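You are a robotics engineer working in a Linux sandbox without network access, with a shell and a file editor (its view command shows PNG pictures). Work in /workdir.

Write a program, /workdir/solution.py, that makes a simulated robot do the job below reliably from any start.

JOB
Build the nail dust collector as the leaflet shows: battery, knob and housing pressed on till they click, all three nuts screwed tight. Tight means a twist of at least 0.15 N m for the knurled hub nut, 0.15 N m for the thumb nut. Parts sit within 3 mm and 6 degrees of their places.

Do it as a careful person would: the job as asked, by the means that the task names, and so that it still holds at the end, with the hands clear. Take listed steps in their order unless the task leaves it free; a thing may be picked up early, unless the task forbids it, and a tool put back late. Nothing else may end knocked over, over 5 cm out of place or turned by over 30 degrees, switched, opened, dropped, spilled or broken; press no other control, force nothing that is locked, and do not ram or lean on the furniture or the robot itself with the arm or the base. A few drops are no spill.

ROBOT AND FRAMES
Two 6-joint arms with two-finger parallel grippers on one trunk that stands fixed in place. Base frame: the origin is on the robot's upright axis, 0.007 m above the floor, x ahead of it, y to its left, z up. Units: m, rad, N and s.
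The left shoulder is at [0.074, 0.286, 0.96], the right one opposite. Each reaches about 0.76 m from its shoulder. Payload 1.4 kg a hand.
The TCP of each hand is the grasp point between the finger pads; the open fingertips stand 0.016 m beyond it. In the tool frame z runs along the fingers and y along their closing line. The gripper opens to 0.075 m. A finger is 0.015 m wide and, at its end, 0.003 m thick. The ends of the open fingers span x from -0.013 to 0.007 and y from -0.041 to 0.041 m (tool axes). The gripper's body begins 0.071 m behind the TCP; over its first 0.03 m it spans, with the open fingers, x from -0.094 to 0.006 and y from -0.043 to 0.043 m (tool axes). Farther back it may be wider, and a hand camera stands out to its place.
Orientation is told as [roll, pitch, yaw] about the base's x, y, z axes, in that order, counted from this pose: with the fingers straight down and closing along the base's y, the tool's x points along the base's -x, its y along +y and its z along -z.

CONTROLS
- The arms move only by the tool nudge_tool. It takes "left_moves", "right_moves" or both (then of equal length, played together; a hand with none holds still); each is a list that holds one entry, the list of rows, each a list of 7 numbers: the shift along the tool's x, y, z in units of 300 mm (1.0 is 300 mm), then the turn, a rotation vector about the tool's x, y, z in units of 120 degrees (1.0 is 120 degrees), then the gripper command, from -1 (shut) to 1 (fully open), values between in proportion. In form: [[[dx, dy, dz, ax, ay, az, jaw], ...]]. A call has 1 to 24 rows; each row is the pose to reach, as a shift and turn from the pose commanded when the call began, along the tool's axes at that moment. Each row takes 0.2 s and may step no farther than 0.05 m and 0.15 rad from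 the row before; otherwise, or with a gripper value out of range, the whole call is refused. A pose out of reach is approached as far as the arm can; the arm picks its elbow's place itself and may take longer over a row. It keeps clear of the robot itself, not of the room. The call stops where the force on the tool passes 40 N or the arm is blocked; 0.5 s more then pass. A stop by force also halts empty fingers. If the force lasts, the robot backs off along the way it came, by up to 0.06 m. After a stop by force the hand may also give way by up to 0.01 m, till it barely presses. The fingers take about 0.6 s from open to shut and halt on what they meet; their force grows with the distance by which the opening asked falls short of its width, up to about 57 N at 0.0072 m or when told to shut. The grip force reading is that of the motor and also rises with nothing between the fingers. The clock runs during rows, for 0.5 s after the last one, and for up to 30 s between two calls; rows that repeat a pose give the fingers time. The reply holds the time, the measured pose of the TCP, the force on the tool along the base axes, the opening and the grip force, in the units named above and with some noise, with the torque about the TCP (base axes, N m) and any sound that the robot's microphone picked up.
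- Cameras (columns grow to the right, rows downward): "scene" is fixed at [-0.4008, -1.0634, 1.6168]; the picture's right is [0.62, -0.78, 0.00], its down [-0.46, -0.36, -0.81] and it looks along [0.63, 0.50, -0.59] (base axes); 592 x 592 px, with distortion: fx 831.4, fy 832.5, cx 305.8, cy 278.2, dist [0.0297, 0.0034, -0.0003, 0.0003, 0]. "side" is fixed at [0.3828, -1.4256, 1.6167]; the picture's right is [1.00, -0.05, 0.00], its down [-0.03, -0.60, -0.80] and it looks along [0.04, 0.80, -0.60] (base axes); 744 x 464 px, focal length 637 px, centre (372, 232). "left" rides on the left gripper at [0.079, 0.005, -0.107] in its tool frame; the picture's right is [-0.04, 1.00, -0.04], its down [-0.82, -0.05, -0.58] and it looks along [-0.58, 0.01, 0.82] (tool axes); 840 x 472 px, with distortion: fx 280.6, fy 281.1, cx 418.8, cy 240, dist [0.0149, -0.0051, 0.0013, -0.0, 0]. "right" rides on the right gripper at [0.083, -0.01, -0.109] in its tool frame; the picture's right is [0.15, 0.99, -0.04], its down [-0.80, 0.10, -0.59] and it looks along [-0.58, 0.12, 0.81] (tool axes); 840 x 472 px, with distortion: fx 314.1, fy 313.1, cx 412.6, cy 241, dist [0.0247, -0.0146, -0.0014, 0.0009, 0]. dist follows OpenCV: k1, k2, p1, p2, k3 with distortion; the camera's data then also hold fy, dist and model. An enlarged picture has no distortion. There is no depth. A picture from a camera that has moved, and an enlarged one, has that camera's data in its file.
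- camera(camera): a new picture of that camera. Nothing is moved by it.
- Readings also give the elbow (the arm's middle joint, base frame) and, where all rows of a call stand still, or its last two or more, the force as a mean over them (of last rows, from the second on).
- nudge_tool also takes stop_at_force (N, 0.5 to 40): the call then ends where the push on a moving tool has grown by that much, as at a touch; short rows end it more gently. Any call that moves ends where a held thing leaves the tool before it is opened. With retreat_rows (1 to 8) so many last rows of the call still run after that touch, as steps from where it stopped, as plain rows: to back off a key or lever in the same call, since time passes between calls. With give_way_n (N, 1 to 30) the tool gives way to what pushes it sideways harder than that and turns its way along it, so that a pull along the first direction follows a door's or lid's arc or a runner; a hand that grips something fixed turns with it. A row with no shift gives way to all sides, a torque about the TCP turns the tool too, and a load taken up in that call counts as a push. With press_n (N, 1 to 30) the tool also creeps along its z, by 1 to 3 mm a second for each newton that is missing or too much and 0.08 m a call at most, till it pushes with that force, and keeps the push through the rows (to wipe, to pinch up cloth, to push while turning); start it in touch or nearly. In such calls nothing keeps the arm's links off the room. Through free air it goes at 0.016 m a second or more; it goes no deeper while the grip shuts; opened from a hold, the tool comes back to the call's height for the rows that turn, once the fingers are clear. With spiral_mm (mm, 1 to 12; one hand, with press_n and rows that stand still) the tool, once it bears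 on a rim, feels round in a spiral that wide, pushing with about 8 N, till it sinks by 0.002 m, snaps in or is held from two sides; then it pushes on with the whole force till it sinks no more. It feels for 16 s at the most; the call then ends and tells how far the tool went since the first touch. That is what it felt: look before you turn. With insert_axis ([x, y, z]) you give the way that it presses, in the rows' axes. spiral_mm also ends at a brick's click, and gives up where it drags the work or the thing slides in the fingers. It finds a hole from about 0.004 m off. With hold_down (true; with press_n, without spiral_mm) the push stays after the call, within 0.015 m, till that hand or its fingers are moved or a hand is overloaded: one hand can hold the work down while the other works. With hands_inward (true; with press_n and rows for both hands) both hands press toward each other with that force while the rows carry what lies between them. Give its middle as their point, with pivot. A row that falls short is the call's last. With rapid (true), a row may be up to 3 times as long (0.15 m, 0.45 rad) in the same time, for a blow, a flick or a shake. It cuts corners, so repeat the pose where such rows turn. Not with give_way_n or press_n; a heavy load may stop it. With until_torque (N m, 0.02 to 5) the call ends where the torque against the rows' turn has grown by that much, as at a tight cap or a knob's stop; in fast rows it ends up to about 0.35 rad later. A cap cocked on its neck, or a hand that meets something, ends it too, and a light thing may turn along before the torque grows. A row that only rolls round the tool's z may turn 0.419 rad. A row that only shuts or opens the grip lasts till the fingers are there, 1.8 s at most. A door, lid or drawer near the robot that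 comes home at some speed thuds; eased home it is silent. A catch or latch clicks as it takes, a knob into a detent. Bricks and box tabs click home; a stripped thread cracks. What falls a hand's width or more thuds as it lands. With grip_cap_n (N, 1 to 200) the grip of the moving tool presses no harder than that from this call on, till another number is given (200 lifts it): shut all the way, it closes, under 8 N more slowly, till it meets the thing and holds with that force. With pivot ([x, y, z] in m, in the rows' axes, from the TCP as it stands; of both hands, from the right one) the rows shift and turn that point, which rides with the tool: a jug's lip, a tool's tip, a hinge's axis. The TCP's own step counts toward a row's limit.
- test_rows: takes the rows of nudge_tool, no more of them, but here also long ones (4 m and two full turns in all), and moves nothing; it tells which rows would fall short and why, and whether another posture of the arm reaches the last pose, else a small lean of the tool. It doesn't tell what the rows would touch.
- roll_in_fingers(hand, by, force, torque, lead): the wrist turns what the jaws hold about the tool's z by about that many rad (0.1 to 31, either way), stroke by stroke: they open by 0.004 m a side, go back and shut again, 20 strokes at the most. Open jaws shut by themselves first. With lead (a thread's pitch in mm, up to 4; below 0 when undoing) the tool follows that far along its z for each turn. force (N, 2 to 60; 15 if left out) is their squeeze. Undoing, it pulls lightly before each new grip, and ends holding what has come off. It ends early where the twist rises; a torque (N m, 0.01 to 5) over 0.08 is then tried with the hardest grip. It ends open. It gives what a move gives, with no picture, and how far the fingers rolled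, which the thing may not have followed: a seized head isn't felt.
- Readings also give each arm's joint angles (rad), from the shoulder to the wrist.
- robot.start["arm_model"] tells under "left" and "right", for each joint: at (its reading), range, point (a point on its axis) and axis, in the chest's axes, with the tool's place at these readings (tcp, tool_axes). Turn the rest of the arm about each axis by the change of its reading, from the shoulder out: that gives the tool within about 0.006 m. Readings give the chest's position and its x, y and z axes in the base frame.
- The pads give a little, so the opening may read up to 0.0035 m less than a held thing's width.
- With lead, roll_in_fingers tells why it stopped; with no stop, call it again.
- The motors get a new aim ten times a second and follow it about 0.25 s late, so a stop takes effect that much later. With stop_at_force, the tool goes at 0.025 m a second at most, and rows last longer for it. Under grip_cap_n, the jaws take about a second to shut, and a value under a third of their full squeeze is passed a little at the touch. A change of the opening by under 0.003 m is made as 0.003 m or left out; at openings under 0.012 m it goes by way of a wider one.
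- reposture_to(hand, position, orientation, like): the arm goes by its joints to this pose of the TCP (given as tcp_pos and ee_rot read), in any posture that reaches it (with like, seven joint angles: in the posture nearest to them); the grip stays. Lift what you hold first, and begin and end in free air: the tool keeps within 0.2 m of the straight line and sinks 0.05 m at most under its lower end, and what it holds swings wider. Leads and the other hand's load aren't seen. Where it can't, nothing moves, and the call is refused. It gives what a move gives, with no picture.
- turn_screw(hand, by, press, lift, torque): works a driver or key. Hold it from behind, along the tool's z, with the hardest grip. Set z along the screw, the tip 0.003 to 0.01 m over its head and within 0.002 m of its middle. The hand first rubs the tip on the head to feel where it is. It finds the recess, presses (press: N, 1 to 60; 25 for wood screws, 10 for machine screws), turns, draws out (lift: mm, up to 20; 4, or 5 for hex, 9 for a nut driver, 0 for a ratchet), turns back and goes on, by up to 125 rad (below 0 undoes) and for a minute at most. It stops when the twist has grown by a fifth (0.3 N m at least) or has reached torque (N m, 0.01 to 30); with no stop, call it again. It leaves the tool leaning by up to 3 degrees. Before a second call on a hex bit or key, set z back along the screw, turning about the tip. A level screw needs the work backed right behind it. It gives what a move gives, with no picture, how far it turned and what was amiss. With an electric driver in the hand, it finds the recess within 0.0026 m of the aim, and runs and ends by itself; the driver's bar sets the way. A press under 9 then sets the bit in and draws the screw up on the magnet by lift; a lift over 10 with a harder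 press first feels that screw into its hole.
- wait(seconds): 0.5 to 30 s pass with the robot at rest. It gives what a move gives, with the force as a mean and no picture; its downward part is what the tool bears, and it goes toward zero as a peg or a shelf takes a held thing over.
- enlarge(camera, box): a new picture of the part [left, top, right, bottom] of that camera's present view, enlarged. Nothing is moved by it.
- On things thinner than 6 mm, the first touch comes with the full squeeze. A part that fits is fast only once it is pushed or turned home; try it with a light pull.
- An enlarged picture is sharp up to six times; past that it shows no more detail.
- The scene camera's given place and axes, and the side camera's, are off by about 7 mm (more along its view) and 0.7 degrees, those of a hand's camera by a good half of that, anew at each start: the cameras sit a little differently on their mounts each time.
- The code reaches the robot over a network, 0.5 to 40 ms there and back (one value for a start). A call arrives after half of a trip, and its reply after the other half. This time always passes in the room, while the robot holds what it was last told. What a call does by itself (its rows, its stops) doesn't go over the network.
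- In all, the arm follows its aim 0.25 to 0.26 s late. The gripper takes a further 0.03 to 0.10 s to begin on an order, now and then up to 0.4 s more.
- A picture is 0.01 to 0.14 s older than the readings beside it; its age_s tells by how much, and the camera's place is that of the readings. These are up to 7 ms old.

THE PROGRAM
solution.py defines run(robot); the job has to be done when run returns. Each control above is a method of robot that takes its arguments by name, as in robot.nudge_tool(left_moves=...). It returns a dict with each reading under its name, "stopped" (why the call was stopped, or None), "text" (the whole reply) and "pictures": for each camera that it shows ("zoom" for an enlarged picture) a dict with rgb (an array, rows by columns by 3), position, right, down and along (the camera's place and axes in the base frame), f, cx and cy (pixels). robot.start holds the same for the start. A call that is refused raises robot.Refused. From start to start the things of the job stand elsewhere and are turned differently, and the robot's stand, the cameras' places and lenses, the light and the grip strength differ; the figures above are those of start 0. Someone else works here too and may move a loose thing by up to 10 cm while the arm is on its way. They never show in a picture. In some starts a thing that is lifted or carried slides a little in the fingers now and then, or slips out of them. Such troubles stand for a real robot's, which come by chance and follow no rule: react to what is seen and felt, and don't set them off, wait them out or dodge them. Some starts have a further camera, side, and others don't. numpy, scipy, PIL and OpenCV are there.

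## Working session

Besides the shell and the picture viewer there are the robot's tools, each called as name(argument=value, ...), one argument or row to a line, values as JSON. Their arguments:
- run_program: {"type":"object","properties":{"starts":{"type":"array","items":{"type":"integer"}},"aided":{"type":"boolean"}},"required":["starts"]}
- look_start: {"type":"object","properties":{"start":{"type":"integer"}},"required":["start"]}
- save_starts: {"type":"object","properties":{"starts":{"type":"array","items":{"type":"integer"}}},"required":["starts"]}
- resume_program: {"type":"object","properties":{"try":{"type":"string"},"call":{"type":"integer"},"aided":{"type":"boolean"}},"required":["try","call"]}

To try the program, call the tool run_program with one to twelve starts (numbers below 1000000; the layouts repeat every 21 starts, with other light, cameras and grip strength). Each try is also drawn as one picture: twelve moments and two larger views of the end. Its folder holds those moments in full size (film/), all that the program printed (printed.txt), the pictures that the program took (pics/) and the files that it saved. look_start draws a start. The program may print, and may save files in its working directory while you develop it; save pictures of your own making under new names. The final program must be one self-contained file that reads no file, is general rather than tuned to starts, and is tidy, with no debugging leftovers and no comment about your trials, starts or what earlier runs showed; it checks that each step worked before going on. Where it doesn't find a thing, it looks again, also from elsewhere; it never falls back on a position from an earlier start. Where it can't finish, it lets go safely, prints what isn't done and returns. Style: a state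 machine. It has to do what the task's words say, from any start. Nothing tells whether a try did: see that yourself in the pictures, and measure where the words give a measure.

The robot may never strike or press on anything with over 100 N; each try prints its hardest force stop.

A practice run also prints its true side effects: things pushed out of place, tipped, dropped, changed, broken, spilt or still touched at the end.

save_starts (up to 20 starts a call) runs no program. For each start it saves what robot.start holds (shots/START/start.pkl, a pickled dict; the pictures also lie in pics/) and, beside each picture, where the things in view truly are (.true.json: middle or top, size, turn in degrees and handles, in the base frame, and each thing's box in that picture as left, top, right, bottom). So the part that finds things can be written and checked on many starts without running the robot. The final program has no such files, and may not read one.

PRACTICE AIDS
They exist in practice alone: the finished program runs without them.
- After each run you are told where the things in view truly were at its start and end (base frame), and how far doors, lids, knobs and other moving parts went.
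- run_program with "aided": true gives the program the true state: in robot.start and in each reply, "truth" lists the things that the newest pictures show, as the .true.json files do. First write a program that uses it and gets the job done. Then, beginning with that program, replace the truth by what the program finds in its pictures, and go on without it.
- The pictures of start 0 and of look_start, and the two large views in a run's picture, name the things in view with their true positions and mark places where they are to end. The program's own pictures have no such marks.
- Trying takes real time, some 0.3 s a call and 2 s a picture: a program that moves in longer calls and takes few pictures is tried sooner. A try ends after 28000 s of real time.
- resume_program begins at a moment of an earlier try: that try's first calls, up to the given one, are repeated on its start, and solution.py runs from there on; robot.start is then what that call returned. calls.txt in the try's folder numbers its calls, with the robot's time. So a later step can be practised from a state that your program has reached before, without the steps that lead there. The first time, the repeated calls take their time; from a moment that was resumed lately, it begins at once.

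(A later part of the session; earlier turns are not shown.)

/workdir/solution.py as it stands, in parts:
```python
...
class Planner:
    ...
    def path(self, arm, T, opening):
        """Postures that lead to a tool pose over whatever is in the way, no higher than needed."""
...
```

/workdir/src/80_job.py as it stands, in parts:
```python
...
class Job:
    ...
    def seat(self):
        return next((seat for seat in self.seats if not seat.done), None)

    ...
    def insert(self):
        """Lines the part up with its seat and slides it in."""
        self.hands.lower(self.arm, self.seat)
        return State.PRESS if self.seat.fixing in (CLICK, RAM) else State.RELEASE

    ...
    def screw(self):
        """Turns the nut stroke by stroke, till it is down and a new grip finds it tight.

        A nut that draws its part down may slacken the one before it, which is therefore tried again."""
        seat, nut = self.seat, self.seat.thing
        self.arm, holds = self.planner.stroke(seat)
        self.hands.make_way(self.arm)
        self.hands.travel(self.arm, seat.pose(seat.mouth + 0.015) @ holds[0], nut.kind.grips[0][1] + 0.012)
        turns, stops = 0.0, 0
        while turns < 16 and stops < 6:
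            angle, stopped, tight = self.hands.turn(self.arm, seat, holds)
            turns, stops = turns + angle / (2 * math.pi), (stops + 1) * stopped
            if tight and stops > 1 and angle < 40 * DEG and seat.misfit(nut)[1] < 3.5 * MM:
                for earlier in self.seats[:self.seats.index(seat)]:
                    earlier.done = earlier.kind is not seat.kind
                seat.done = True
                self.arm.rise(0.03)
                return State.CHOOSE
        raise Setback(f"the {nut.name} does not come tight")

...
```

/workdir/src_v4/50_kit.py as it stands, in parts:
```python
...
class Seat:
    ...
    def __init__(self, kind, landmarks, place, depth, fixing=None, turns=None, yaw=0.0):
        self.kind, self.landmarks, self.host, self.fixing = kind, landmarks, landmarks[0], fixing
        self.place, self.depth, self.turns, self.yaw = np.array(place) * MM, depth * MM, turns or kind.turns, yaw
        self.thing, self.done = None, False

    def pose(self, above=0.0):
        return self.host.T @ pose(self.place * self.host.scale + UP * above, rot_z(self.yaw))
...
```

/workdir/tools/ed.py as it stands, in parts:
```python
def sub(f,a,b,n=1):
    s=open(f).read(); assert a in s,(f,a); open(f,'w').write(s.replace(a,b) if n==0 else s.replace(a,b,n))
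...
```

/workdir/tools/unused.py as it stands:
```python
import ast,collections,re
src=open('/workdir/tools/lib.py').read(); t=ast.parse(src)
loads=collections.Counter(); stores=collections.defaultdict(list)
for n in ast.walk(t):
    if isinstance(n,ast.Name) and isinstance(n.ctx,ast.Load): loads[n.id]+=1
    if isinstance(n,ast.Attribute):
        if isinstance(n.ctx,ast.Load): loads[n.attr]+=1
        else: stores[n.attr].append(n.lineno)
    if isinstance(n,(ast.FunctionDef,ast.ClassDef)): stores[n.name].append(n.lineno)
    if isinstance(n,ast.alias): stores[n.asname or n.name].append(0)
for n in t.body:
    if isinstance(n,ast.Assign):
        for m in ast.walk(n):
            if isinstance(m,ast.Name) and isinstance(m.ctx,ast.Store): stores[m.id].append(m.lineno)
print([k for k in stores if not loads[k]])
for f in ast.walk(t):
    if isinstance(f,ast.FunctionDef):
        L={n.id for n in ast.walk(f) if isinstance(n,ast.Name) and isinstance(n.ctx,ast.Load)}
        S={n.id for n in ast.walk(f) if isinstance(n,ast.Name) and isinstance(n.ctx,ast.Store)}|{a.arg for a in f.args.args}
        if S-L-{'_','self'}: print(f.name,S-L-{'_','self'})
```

run_program(
  starts=[272,293,282,287,291,288],
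  aided=true,
)

```text
start 272: the program ran to its end; ended at 1534 s after 1192 calls; force stops 0; side effects: none; picture: runs/035_start272/film.png
truly, at the start (base frame, m): collector chassis middle [0.535, -0.209, 0.764], turned -85.0 degrees; fan damper middle [0.538, 0.107, 0.755], turned -119.0 degrees; fan damper middle [0.469, 0.153, 0.755], turned 83.0 degrees; fan damper middle [0.58, 0.251, 0.747], turned -54.0 degrees; fan damper middle [0.431, -0.101, 0.747], turned 143.0 degrees; fan motor middle [0.518, -0.005, 0.774], turned -30.0 degrees; impeller middle [0.665, -0.008, 0.759], turned -63.0 degrees; pleated filter middle [0.448, -0.392, 0.763], turned 12.0 degrees; top grille middle [0.493, -0.554, 0.759], turned 21.0 degrees; battery pack middle [0.337, -0.339, 0.767], turned 158.0 degrees; speed knob middle [0.385, -0.185, 0.75], turned -105.0 degrees; knurled hub nut middle [0.315, -0.561, 0.756], turned 81.0 degrees; fan housing middle [0.718, 0.104, 0.795], turned -95.0 degrees; thumb nut middle [0.278, -0.471, 0.748], turned -5.0 degrees; thumb nut middle [0.36, -0.519, 0.756], turned -96.0 degrees; filter board middle [0.462, -0.482, 0.746], turned -95.0 degrees
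truly, at the end (base frame, m): collector chassis middle [0.536, -0.205, 0.764], turned -89.0 degrees; fan damper middle [0.575, -0.135, 0.759], turned -140.0 degrees; fan damper middle [0.496, -0.218, 0.759], turned 40.0 degrees; fan damper middle [0.577, -0.216, 0.759], turned -114.0 degrees; fan damper middle [0.494, -0.137, 0.759], turned 140.0 degrees; fan motor middle [0.536, -0.177, 0.788], turned -89.0 degrees; impeller middle [0.536, -0.177, 0.792], turned -61.0 degrees; pleated filter middle [0.535, -0.177, 0.83], turned 91.0 degrees; top grille middle [0.536, -0.176, 0.837], turned -89.0 degrees; battery pack middle [0.564, -0.273, 0.782], turned -89.0 degrees; speed knob middle [0.502, -0.274, 0.784], turned -119.0 degrees; knurled hub nut middle [0.536, -0.177, 0.807], turned 49.0 degrees; fan housing middle [0.536, -0.177, 0.799], turned -89.0 degrees; thumb nut middle [0.464, -0.178, 0.839], turned -31.0 degrees; thumb nut middle [0.607, -0.175, 0.839], turned -134.0 degrees; filter board middle [0.462, -0.482, 0.746], turned -95.0 degrees
The dust collector is built.

start 293: the program ran to its end; ended at 1609 s after 1232 calls; force stops 0; side effects: none; picture: runs/035_start293/film.png
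truly, at the start (base frame, m): collector chassis middle [0.535, -0.209, 0.764], turned -85.0 degrees; fan damper middle [0.538, 0.107, 0.755], turned -119.0 degrees; fan damper middle [0.469, 0.153, 0.755], turned 83.0 degrees; fan damper middle [0.58, 0.251, 0.747], turned -54.0 degrees; fan damper middle [0.431, -0.101, 0.747], turned 143.0 degrees; fan motor middle [0.518, -0.005, 0.774], turned -30.0 degrees; impeller middle [0.665, -0.008, 0.759], turned -63.0 degrees; pleated filter middle [0.448, -0.392, 0.763], turned 12.0 degrees; top grille middle [0.493, -0.554, 0.759], turned 21.0 degrees; battery pack middle [0.337, -0.339, 0.767], turned 158.0 degrees; speed knob middle [0.385, -0.185, 0.75], turned -105.0 degrees; knurled hub nut middle [0.315, -0.561, 0.756], turned 81.0 degrees; fan housing middle [0.718, 0.104, 0.795], turned -95.0 degrees; thumb nut middle [0.278, -0.471, 0.748], turned -5.0 degrees; thumb nut middle [0.36, -0.519, 0.756], turned -96.0 degrees; filter board middle [0.462, -0.482, 0.746], turned -95.0 degrees
truly, at the end (base frame, m): collector chassis middle [0.537, -0.208, 0.764], turned -86.0 degrees; fan damper middle [0.572, -0.136, 0.759], turned -151.0 degrees; fan damper middle [0.497, -0.223, 0.759], turned 85.0 degrees; fan damper middle [0.492, -0.142, 0.759], turned 146.0 degrees; fan motor middle [0.535, -0.18, 0.788], turned -87.0 degrees; impeller middle [0.535, -0.179, 0.792], turned -74.0 degrees; pleated filter middle [0.534, -0.18, 0.83], turned 94.0 degrees; top grille middle [0.535, -0.18, 0.837], turned -86.0 degrees; battery pack middle [0.568, -0.274, 0.783], turned -86.0 degrees; speed knob middle [0.505, -0.278, 0.784], turned -98.0 degrees; knurled hub nut middle [0.535, -0.18, 0.807], turned 46.0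 degrees; fan housing middle [0.535, -0.179, 0.799], turned -86.0 degrees; thumb nut middle [0.464, -0.184, 0.839], turned -47.0 degrees; thumb nut middle [0.606, -0.174, 0.839], turned -142.0 degrees; filter board middle [0.462, -0.482, 0.746], turned -95.0 degrees
The dust collector is built.

start 282: the program ran to its end; ended at 1539 s after 1200 calls; force stops 0; side effects: none; picture: runs/035_start282/film.png
truly, at the start (base frame, m): collector chassis middle [0.535, -0.074, 0.76], turned -88.0 degrees; fan damper middle [0.479, 0.384, 0.744], turned 44.0 degrees; fan damper middle [0.56, 0.352, 0.744], turned -161.0 degrees; fan damper middle [0.382, 0.165, 0.744], turned 59.0 degrees; fan damper middle [0.653, -0.023, 0.744], turned -109.0 degrees; fan motor middle [0.486, 0.13, 0.769], turned -22.0 degrees; impeller middle [0.642, 0.08, 0.756], turned -135.0 degrees; pleated filter middle [0.553, -0.337, 0.76], turned 95.0 degrees; top grille middle [0.525, -0.482, 0.756], turned -112.0 degrees; battery pack middle [0.432, -0.236, 0.755], turned -10.0 degrees; speed knob middle [0.438, 0.018, 0.747], turned 24.0 degrees; knurled hub nut middle [0.371, -0.264, 0.745], turned 51.0 degrees; fan housing middle [0.617, 0.244, 0.789], turned -165.0 degrees; thumb nut middle [0.437, -0.172, 0.745], turned 39.0 degrees; thumb nut middle [0.378, -0.344, 0.754], turned -86.0 degrees; filter board middle [0.489, -0.406, 0.743], turned -87.0 degrees
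truly, at the end (base frame, m): collector chassis middle [0.537, -0.072, 0.76], turned -90.0 degrees; fan damper middle [0.575, -0.083, 0.756], turned -39.0 degrees; fan damper middle [0.5, -0.084, 0.756], turned 50.0 degrees; fan damper middle [0.499, -0.009, 0.756], turned 26.0 degrees; fan damper middle [0.574, -0.008, 0.756], turned -76.0 degrees; fan motor middle [0.537, -0.046, 0.783], turned -90.0 degrees; impeller middle [0.537, -0.046, 0.786], turned -166.0 degrees; pleated filter middle [0.537, -0.046, 0.821], turned 91.0 degrees; top grille middle [0.538, -0.046, 0.828], turned 90.0 degrees; battery pack middle [0.561, -0.135, 0.777], turned 90.0 degrees; speed knob middle [0.504, -0.136, 0.779], turned 54.0 degrees; knurled hub nut middle [0.537, -0.046, 0.8], turned -45.0 degrees; fan housing middle [0.537, -0.046, 0.793], turned 91.0 degrees; thumb nut middle [0.603, -0.045, 0.829], turned 165.0 degrees; thumb nut middle [0.471, -0.047, 0.829], turned 71.0 degrees; filter board middle [0.489, -0.406, 0.743], turned -87.0 degrees
The dust collector is built.

start 287: the program ran to its end; ended at 1661 s after 1383 calls; force stops 0; side effects: none; picture: runs/035_start287/film.png
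truly, at the start (base frame, m): collector chassis middle [0.577, -0.194, 0.769], turned -98.0 degrees; fan damper middle [0.539, 0.193, 0.76], turned -123.0 degrees; fan damper middle [0.479, 0.087, 0.76], turned -177.0 degrees; fan damper middle [0.409, 0.131, 0.753], turned 85.0 degrees; fan damper middle [0.433, 0.107, 0.76], turned -92.0 degrees; fan motor middle [0.454, -0.084, 0.776], turned -17.0 degrees; impeller middle [0.655, -0.006, 0.763], turned -130.0 degrees; pleated filter middle [0.616, -0.442, 0.767], turned -18.0 degrees; top grille middle [0.582, -0.598, 0.763], turned 54.0 degrees; battery pack middle [0.42, -0.322, 0.772], turned -143.0 degrees; speed knob middle [0.431, -0.2, 0.755], turned -107.0 degrees; knurled hub nut middle [0.457, -0.496, 0.76], turned 73.0 degrees; fan housing middle [0.678, 0.133, 0.8], turned -90.0 degrees; thumb nut middle [0.326, -0.537, 0.753], turned -4.0 degrees; thumb nut middle [0.362, -0.635, 0.753], turned 34.0 degrees; fan board middle [0.561, 0.081, 0.75], turned -96.0 degrees
truly, at the end (base frame, m): collector chassis middle [0.577, -0.193, 0.769], turned -99.0 degrees; fan damper middle [0.616, -0.211, 0.764], turned -149.0 degrees; fan damper middle [0.547, -0.118, 0.764], turned 158.0 degrees; fan damper middle [0.535, -0.199, 0.764], turned 46.0 degrees; fan damper middle [0.628, -0.13, 0.764], turned -89.0 degrees; fan motor middle [0.581, -0.165, 0.794], turned -9.0 degrees; impeller middle [0.582, -0.165, 0.797], turned -115.0 degrees; pleated filter middle [0.581, -0.165, 0.836], turned 82.0 degrees; top grille middle [0.581, -0.165, 0.843], turned -98.0 degrees; battery pack middle [0.593, -0.265, 0.787], turned 81.0 degrees; speed knob middle [0.531, -0.256, 0.789], turned -98.0 degrees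; knurled hub nut middle [0.581, -0.165, 0.813], turned -36.0 degrees; fan housing middle [0.582, -0.165, 0.805], turned -98.0 degrees; thumb nut middle [0.51, -0.155, 0.845], turned -91.0 degrees; thumb nut middle [0.653, -0.175, 0.845], turned -58.0 degrees; filter board middle [0.507, -0.466, 0.75], turned -96.0 degrees
CARRY: the right arm was stopped: stopped in row 7 (right hand): the held thing left the tool; the commanded pose is now the measured one
CARRY: the right arm was stopped: stopped in row 14 (right hand): the held thing left the tool; the commanded pose is now the measured one
CARRY: the right arm was stopped: stopped in row 5 (right hand): the held thing left the tool; the commanded pose is now the measured one
The dust collector is built.

start 291: the program ran to its end; ended at 1501 s after 1201 calls; force stops 0; side effects: none; picture: runs/035_start291/film.png
truly, at the start (base frame, m): collector chassis middle [0.609, -0.088, 0.755], turned -97.0 degrees; fan damper middle [0.473, 0.191, 0.747], turned 14.0 degrees; fan damper middle [0.404, 0.092, 0.739], turned 74.0 degrees; fan damper middle [0.443, 0.241, 0.747], turned 7.0 degrees; fan damper middle [0.396, 0.013, 0.739], turned 68.0 degrees; fan motor middle [0.515, 0.099, 0.765], turned -44.0 degrees; impeller middle [0.66, 0.083, 0.751], turned -138.0 degrees; pleated filter middle [0.638, -0.293, 0.755], turned 82.0 degrees; top grille middle [0.638, -0.457, 0.751], turned -46.0 degrees; battery pack middle [0.415, -0.275, 0.756], turned 180.0 degrees; speed knob middle [0.433, -0.119, 0.742], turned -177.0 degrees; knurled hub nut middle [0.51, -0.241, 0.748], turned -156.0 degrees; fan housing middle [0.566, 0.243, 0.785], turned 102.0 degrees; thumb nut middle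 [0.471, -0.274, 0.748], turned -176.0 degrees; thumb nut middle [0.435, -0.552, 0.74], turned -125.0 degrees; fan board middle [0.546, 0.182, 0.738], turned -81.0 degrees
truly, at the end (base frame, m): collector chassis middle [0.494, -0.084, 0.755], turned -92.0 degrees; fan damper middle [0.455, -0.095, 0.751], turned -68.0 degrees; fan damper middle [0.535, -0.021, 0.751], turned 88.0 degrees; fan damper middle [0.532, -0.097, 0.751], turned -24.0 degrees; fan damper middle [0.458, -0.018, 0.751], turned 70.0 degrees; fan motor middle [0.495, -0.058, 0.779], turned -93.0 degrees; impeller middle [0.495, -0.058, 0.782], turned -155.0 degrees; pleated filter middle [0.495, -0.058, 0.819], turned 88.0 degrees; top grille middle [0.495, -0.058, 0.826], turned 88.0 degrees; battery pack middle [0.516, -0.151, 0.773], turned -92.0 degrees; speed knob middle [0.456, -0.148, 0.775], turned -179.0 degrees; knurled hub nut middle [0.495, -0.058, 0.796], turned -161.0 degrees; fan housing middle [0.495, -0.058, 0.789], turned 88.0 degrees; thumb nut middle [0.563, -0.06, 0.827], turned 115.0 degrees; thumb nut middle [0.427, -0.055, 0.827], turned -107.0 degrees; fan board middle [0.546, 0.182, 0.738], turned -81.0 degrees
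The dust collector is built.

start 288: the program ran to its end; ended at 1229 s after 981 calls; force stops 0; side effects: none; picture: runs/035_start288/film.png
truly, at the start (base frame, m): collector chassis middle [0.5, 0.011, 0.755], turned -85.0 degrees; fan damper middle [0.268, 0.322, 0.74], turned -145.0 degrees; fan damper middle [0.293, 0.259, 0.74], turned 142.0 degrees; fan damper middle [0.37, 0.279, 0.747], turned 82.0 degrees; fan damper middle [0.335, -0.076, 0.74], turned 82.0 degrees; fan motor middle [0.333, 0.158, 0.765], turned 108.0 degrees; impeller middle [0.519, 0.174, 0.751], turned -44.0 degrees; pleated filter middle [0.521, -0.176, 0.754], turned 35.0 degrees; top grille middle [0.583, -0.322, 0.751], turned -163.0 degrees; battery pack middle [0.379, -0.02, 0.751], turned -165.0 degrees; speed knob middle [0.338, -0.251, 0.742], turned -120.0 degrees; knurled hub nut middle [0.362, -0.45, 0.74], turned 9.0 degrees; fan housing middle [0.509, 0.329, 0.785], turned -77.0 degrees; thumb nut middle [0.379, -0.321, 0.748], turned -85.0 degrees; thumb nut middle [0.331, -0.204, 0.74], turned 41.0 degrees; fan board middle [0.45, 0.275, 0.738], turned -90.0 degrees
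truly, at the end (base frame, m): collector chassis middle [0.502, 0.01, 0.755], turned -86.0 degrees; fan damper middle [0.542, 0.001, 0.751], turned -112.0 degrees; fan damper middle [0.464, -0.004, 0.751], turned 132.0 degrees; fan damper middle [0.536, 0.079, 0.751], turned 73.0 degrees; fan damper middle [0.459, 0.074, 0.751], turned 87.0 degrees; fan motor middle [0.5, 0.037, 0.779], turned 93.0 degrees; impeller middle [0.5, 0.037, 0.783], turned -48.0 degrees; pleated filter middle [0.5, 0.037, 0.82], turned 94.0 degrees; top grille middle [0.5, 0.037, 0.826], turned -86.0 degrees; battery pack middle [0.532, -0.054, 0.773], turned 94.0 degrees; speed knob middle [0.472, -0.058, 0.775], turned -82.0 degrees; knurled hub nut middle [0.5, 0.037, 0.797], turned 5.0 degrees; fan housing middle [0.5, 0.037, 0.79], turned -86.0 degrees; thumb nut middle [0.431, 0.033, 0.828], turned -95.0 degrees; thumb nut middle [0.569, 0.042, 0.828], turned -45.0 degrees; fan board middle [0.45, 0.275, 0.738], turned -90.0 degrees
GRASP: the hand did not get to the damper
The dust collector is built.
```

```bash
cd /workdir && cat > tools/tight.py <<'E'
import sys,glob,re
for d in sorted(glob.glob(f'/workdir/runs/{sys.argv[1]}*')):
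    out=[]
    for l in open(d+'/my.txt'):
        if 'crack' in l or 'pop' in l: out.append('CRACK')
        if 'TIGHTEN' in l:
            S=re.findall(r'(-?\d\.\d\d) [\d.]+ (-?\d+)/(-?\d+)',l)
            w=lambda a:(a+180)%360-180
            if S: out.append('%s%s n%d %s d%d c%d'%(l.split('TIGHTEN ')[1][0],'' if ' True ' in l else '(F)',len(S)-1,S[-1][0],w(int(S[0][1])-int(S[-1][1])),w(int(S[0][2])-int(S[-1][2]))))
    print(d[-3:],' | '.join(out))
E
python tools/tight.py 035; ./sm 035 3 | grep -v "^035" | cut -c1-120
```

```text
272 h n4 0.37 d6 c2 | h n3 0.34 d2 c2 | t n4 0.26 d8 c0 | t n4 0.25 d6 c1 | t n5 0.39 d13 c0 | t n4 0.51 d8 c0 | t n3 0.56 d0 c1 | t n3 0.63 d0 c1
282 h n5 0.27 d10 c1 | h n4 0.44 d4 c1 | t n6 0.27 d15 c0 | t n5 0.28 d8 c0 | t n3 0.45 d3 c0 | t n4 0.22 d0 c0 | t n3 0.43 d1 c0 | t n3 0.52 d1 c0
287 h(F) n1 0.01 d0 c0 | h n3 0.43 d3 c2 | t n3 0.36 d4 c0 | t n8 0.38 d6 c0 | t(F) n3 0.22 d5 c0 | t n3 0.47 d4 c0 | t n7 0.32 d1 c0 | t n7 0.38 d5 c0
288 h(F) n1 0.11 d0 c0 | h n4 0.46 d2 c2 | t n4 0.29 d9 c0 | t n4 0.20 d5 c0 | t n4 0.29 d8 c0 | t n3 0.39 d3 c0 | t n3 0.46 d2 c0 | t n2 0.50 d0 c0
291 h n5 0.40 d8 c2 | h n3 0.40 d0 c2 | t n10 0.18 d26 c5 | t n2 0.27 d3 c0 | t n4 0.30 d8 c0 | t n4 0.46 d4 c1 | t n8 0.30 d23 c0 | t n3 0.39 d0 c0
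293 h n4 0.40 d6 c1 | h n2 0.46 d1 c0 | t n6 0.22 d14 c0 | t n5 0.28 d9 c0 | t n5 0.26 d11 c0 | t n3 0.59 d4 c0 | t n7 0.56 d0 c0 | t n7 0.48 d1 c0
   [123 p68 116s] carry the right arm was stopped: stopped in row 7 (right hand): the held thing left the tool; the comm
   [818 p316 896s] carry the right arm was stopped: stopped in row 14 (right hand): the held thing left the tool; the co
   [887 p342 970s] carry the right arm was stopped: stopped in row 5 (right hand): the held thing left the tool; the com
   [216 p106 206s] grasp the hand did not get to the damper
```

```bash
cd /workdir && grep TIGHTEN runs/035_start291/my.txt | tail -6 | sed 's/TIGHTEN //; s/ nut//; s/True/T/' | cut -c1-300;  grep TIGHTEN runs/035_start282/my.txt | sed -n 5,6p | cut -c1-200
```

```text
[988 p359 1182s] thumb T 7 sq 50.9 Fz 0.9 -0.10 20.0 85/92 | 0.22 20.0 83/92 | 0.24 20.0 80/92 | 0.30 20.0 76/92 | 0.16 20.0 73/91 | 0.21 20.0 69/91 | 0.18 20.0 67/89 | 0.22 20.0 65/87 | 0.37 20.0 63/87 | 0.36 20.0 60/87 | 0.18 20.0 59/87
[1003 p365 1196s] thumb T 15 sq 51.3 Fz 0.4 0.10 20.0 57/87 | 0.45 20.0 55/87 | 0.27 20.0 54/87
[1141 p395 1449s] thumb T 19 sq 50.6 Fz -1.8 -0.09 19.6 179/88 | 0.25 19.6 178/88 | 0.37 19.6 175/88 | 0.32 19.6 172/88 | 0.30 19.6 171/88
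[1156 p401 1461s] thumb T 30 sq 50.8 Fz 0.1 -0.21 19.6 170/88 | 0.27 19.6 170/88 | 0.36 19.6 168/88 | 0.44 19.6 165/88 | 0.46 19.6 166/87
[1183 p412 1482s] thumb T 14 sq 51.0 Fz 3.0 -0.19 19.6 51/88 | 0.23 19.6 48/88 | 0.20 19.6 45/88 | 0.27 19.6 41/88 | 0.18 19.6 38/88 | 0.20 19.6 35/88 | 0.37 19.6 31/88 | 0.49 19.6 28/88 | 0.30 19.6 28/88
[1196 p417 1491s] thumb T 16 sq 50.9 Fz 1.4 -0.05 20.0 27/88 | 0.30 20.4 27/88 | 0.37 20.8 27/88 | 0.39 20.8 27/88
[1146 p381 1488s] TIGHTEN thumb nut True 4 sq 52.8 Fz -0.5 -0.15 18.8 -16/91 | 0.29 18.8 -16/91 | 0.48 18.8 -18/91 | 0.45 18.8 -19/91
[1162 p387 1502s] TIGHTEN thumb nut True 24 sq 53.0 Fz -0.5 -0.15 20.1 -19/91 | 0.29 20.1 -19/91 | 0.34 20.1 -19/91 | 0.30 20.1 -19/91 | 0.22 20.1 -19/91
```

```bash
cd /workdir && python - <<'E'
import sys; sys.path.insert(0,'tools')
from ed import *
sub('src/80_job.py','''                for earlier in self.seats[:self.seats.index(seat)]:
                    earlier.done = earlier.kind is not seat.kind
''','''                for fellow in self.seats:
                    if fellow.kind is seat.kind and fellow.done and not fellow.retried:
                        fellow.done, fellow.retried = False, True
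''')
sub('src/80_job.py','may slacken the one before it, which is therefore tried again.','may slacken its fellow, which is therefore tried once more.')
sub('src/50_kit.py','''        self.thing, self.done = None, False

    def pose''','''        self.thing, self.done, self.retried = None, False, False

    def pose''')
E
./b; python tools/unused.py; awk '{print length}' solution.py | sort -n | tail -1; OMP_NUM_THREADS=1 python tools/dry.py 2 | cut -c1-150; grep "STATE screw" /tmp/dry/2/my.txt; grep -n "open(\|print(\|import \|truth\|pickle" solution.py; grep -n "#" solution.py | grep -v "# ------" | cut -c1-170; sed -n 36,52p src/50_kit.py | cut -c1-150; grep -n "def tighten" -A42 solution.py
```

```text
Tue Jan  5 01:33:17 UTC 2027
['__bool__', 'survey', 'choose', 'uncover', 'approach', 'set_down', 'insert', 'release', 'check', 'screw', 'recover', 'give_up', 'finish', 'left', '_']
125
The dust collector is built.
2 moves 18 sim 610 cpu 17 r 0.447->0.447 hits 56 (195, -0.7) battR housL grilR
[177 p0 259s] STATE screw hub nut
[307 p0 446s] STATE screw thumb nut
[350 p0 511s] STATE screw thumb nut
[372 p0 545s] STATE screw thumb nut
[394 p0 574s] STATE screw thumb nut
7:import collections
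8:import enum
9:import functools
10:import itertools
11:import math
13:import cv2
14:import numpy as np
15:from scipy import ndimage, optimize
821:    """An arm's readings and commands. T is where its tool is believed to be in truth."""
2181:                print(f"{state.name}: {trouble}")
2189:        print("Not done: " + "; ".join(undone) + "." if undone else "The dust collector is built.")
339:# Sections of a finger: z, front x, back x, and its inner and outer face counted from the opening.
1504:CARE = 5.0  # An awkward hand counts more at a seat: it sees the seat badly, and a push bends its wrist.
1871:# Where a hand looks over the table from: swing inwards (degrees), reach and height (m), and tilt (degrees).
1883:    # The twist (N m) that is read of a tight nut, the wrist's own friction included, and that which ends a fast stroke.
1886:    # Where to try again, along and across the camera's view. Along it, a thing that catches too low seems too far off.
        return [rot_z(yaw) @ R for R, turns in ways for yaw in np.arange(0, 2 * math.pi / turns - 1e-6, step)]


CHASSIS = Kind("chassis", chassis_shape(), GREY, 1, [((68, y, 22), 54, (90, 270)) for y in (-40, 0, 40)])
KNOB = Kind("knob", knob_shape(), PINK, ROUND, [((0, 0, 9.5), 22, [0])])
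BATTERY = Kind("battery", battery_shape(), GREEN, 2, [((0, 0, 29), 46, [0]), ((0, 0, 29), 34, [90])])
DAMPER = Kind("damper", ring_shape(6.97, 10.75, BLUE), BLUE, ROUND, [((0, 0, 8.5), 14, [0])], 4, True)
MOTOR = Kind("motor", motor_shape(), BLACK, 4, [((0, 0, 12.5), 34, range(0, 90, 15))])
IMPELLER = Kind("impeller", impeller_shape(), GREEN, 6, [((0, 0, 17.5), 32, range(0, 60, 15))])
HUB_NUT = Kind("hub nut", ring_shape(10.9, 12.15, BRASS), BRASS, ROUND, [((0, 0, 9.5), 22, [0])], 1, True)
HOUSING = Kind("housing", housing_shape(), GREY, 2, [((58, y, 50), 8, (90, 270)) for y in (0, -25, 25)]
               + [((x, 58, 50), 8, (0, 180)) for x in (-30, 30)])
FILTER = Kind("filter", filter_shape(), BLACK, 2, [((35, 0, 18), 3, (90, 270)), ((35, 0, 18), 32, (0, 180))])
GRILLE = Kind("grille", grille_shape(), PINK, 2, [((0, 0, 12.5), 12, [90]), ((0, 0, 12.5), 60, [0])], repeats=span(14))
THUMB_NUT = Kind("thumb nut", ring_shape(11.45, 13.1, BLACK), BLACK, ROUND, [((0, 0, 9.5), 23, [0])], 2, True)
LEAFLET = Kind("leaflet", leaflet_shape(), PAPER, 1, [])
KIT = [IMPELLER, GRILLE, FILTER, MOTOR, CHASSIS, LEAFLET, HOUSING, BATTERY, KNOB, HUB_NUT, DAMPER, THUMB_NUT]
2114:    def tighten(self, arm, aims):
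2115-        """Bears down and turns on in small steps. Tells whether the twist came well over tight, or stayed over it."""
2116-        grip, surplus = inv(aims[0]) @ raised(arm.aim, -3 * MM), 0.0
2117-        for (A, B), share in itertools.product(zip(aims, aims[1:]), (0.5, 1.0)):
2118-            arm.move([nudged(A, share * gap(B, A)) @ grip] * 2)
2119-            surplus = (surplus + arm.twist - self.TIGHT) * (arm.twist > self.TIGHT)
2120-            if surplus > self.TIGHT:
2121-                break
2122-        arm.rise(2.5 * MM)
2123-        return surplus > self.TIGHT
2124-
2125-    def turn(self, arm, seat, holds):
2126-        """Gives a nut one stroke. Tells how far it went with ease, whether the twist rose, and whether it is tight."""
2127-        nut, opening = seat.thing, arm.opening
2128-
2129-        def reached():
2130-            return int(np.argmin([norm(gap(aim, arm.reading)[3:]) for aim in aims]))
2131-
2132-        for _ in range(4):
2133-            nut.loosen(spread((0, 0, 0.7), 0))
2134-            self.watch(arm, nut, seat.landmarks)
2135-            hands = seat.pose(seat.misfit(nut)[1]) @ holds
2136-            miss = norm(gap(hands[0], arm.T)[:2])
2137-            arm.go(hands[0])
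2138-            if miss < 2 * MM:
2139-                break
2140-        aims = [raised(aim, -1.5 * MM) for aim in arm.aims_for(inverse(arm.base, hands))]
2141-        arm.jaws(0.0)
2142-        if abs(arm.width - nut.kind.grips[0][1] * nut.scale) > 4 * MM:
2143-            raise Setback(f"the fingers missed the {nut.name}")
2144-        stopped = bool(arm.play(aims[1:], until_torque=self.RUN_DOWN))
2145-        easy = reached()
2146-        tight = stopped and self.tighten(arm, aims[easy:])
2147-        arm.jaws(opening)
2148-        if stopped:
2149-            arm.aim = arm.reading
2150-        arm.move([raised(aim, 3.5 * MM) for aim in aims[reached()::-1] + aims[:1]])
2151-        axis = pose(nut.seen_from(self.world.table)[:3, 3])
2152-        self.world.chassis.loosen(spread((1.5, 1.5, 0), (0, 0, 4 if stopped else 0.5)), axis)
2153-        return easy * norm(gap(holds[0], holds[1])[3:]), stopped, tight
2154-
2155-
2156-# ---------------------------------------------------------------- the job as a state machine
```

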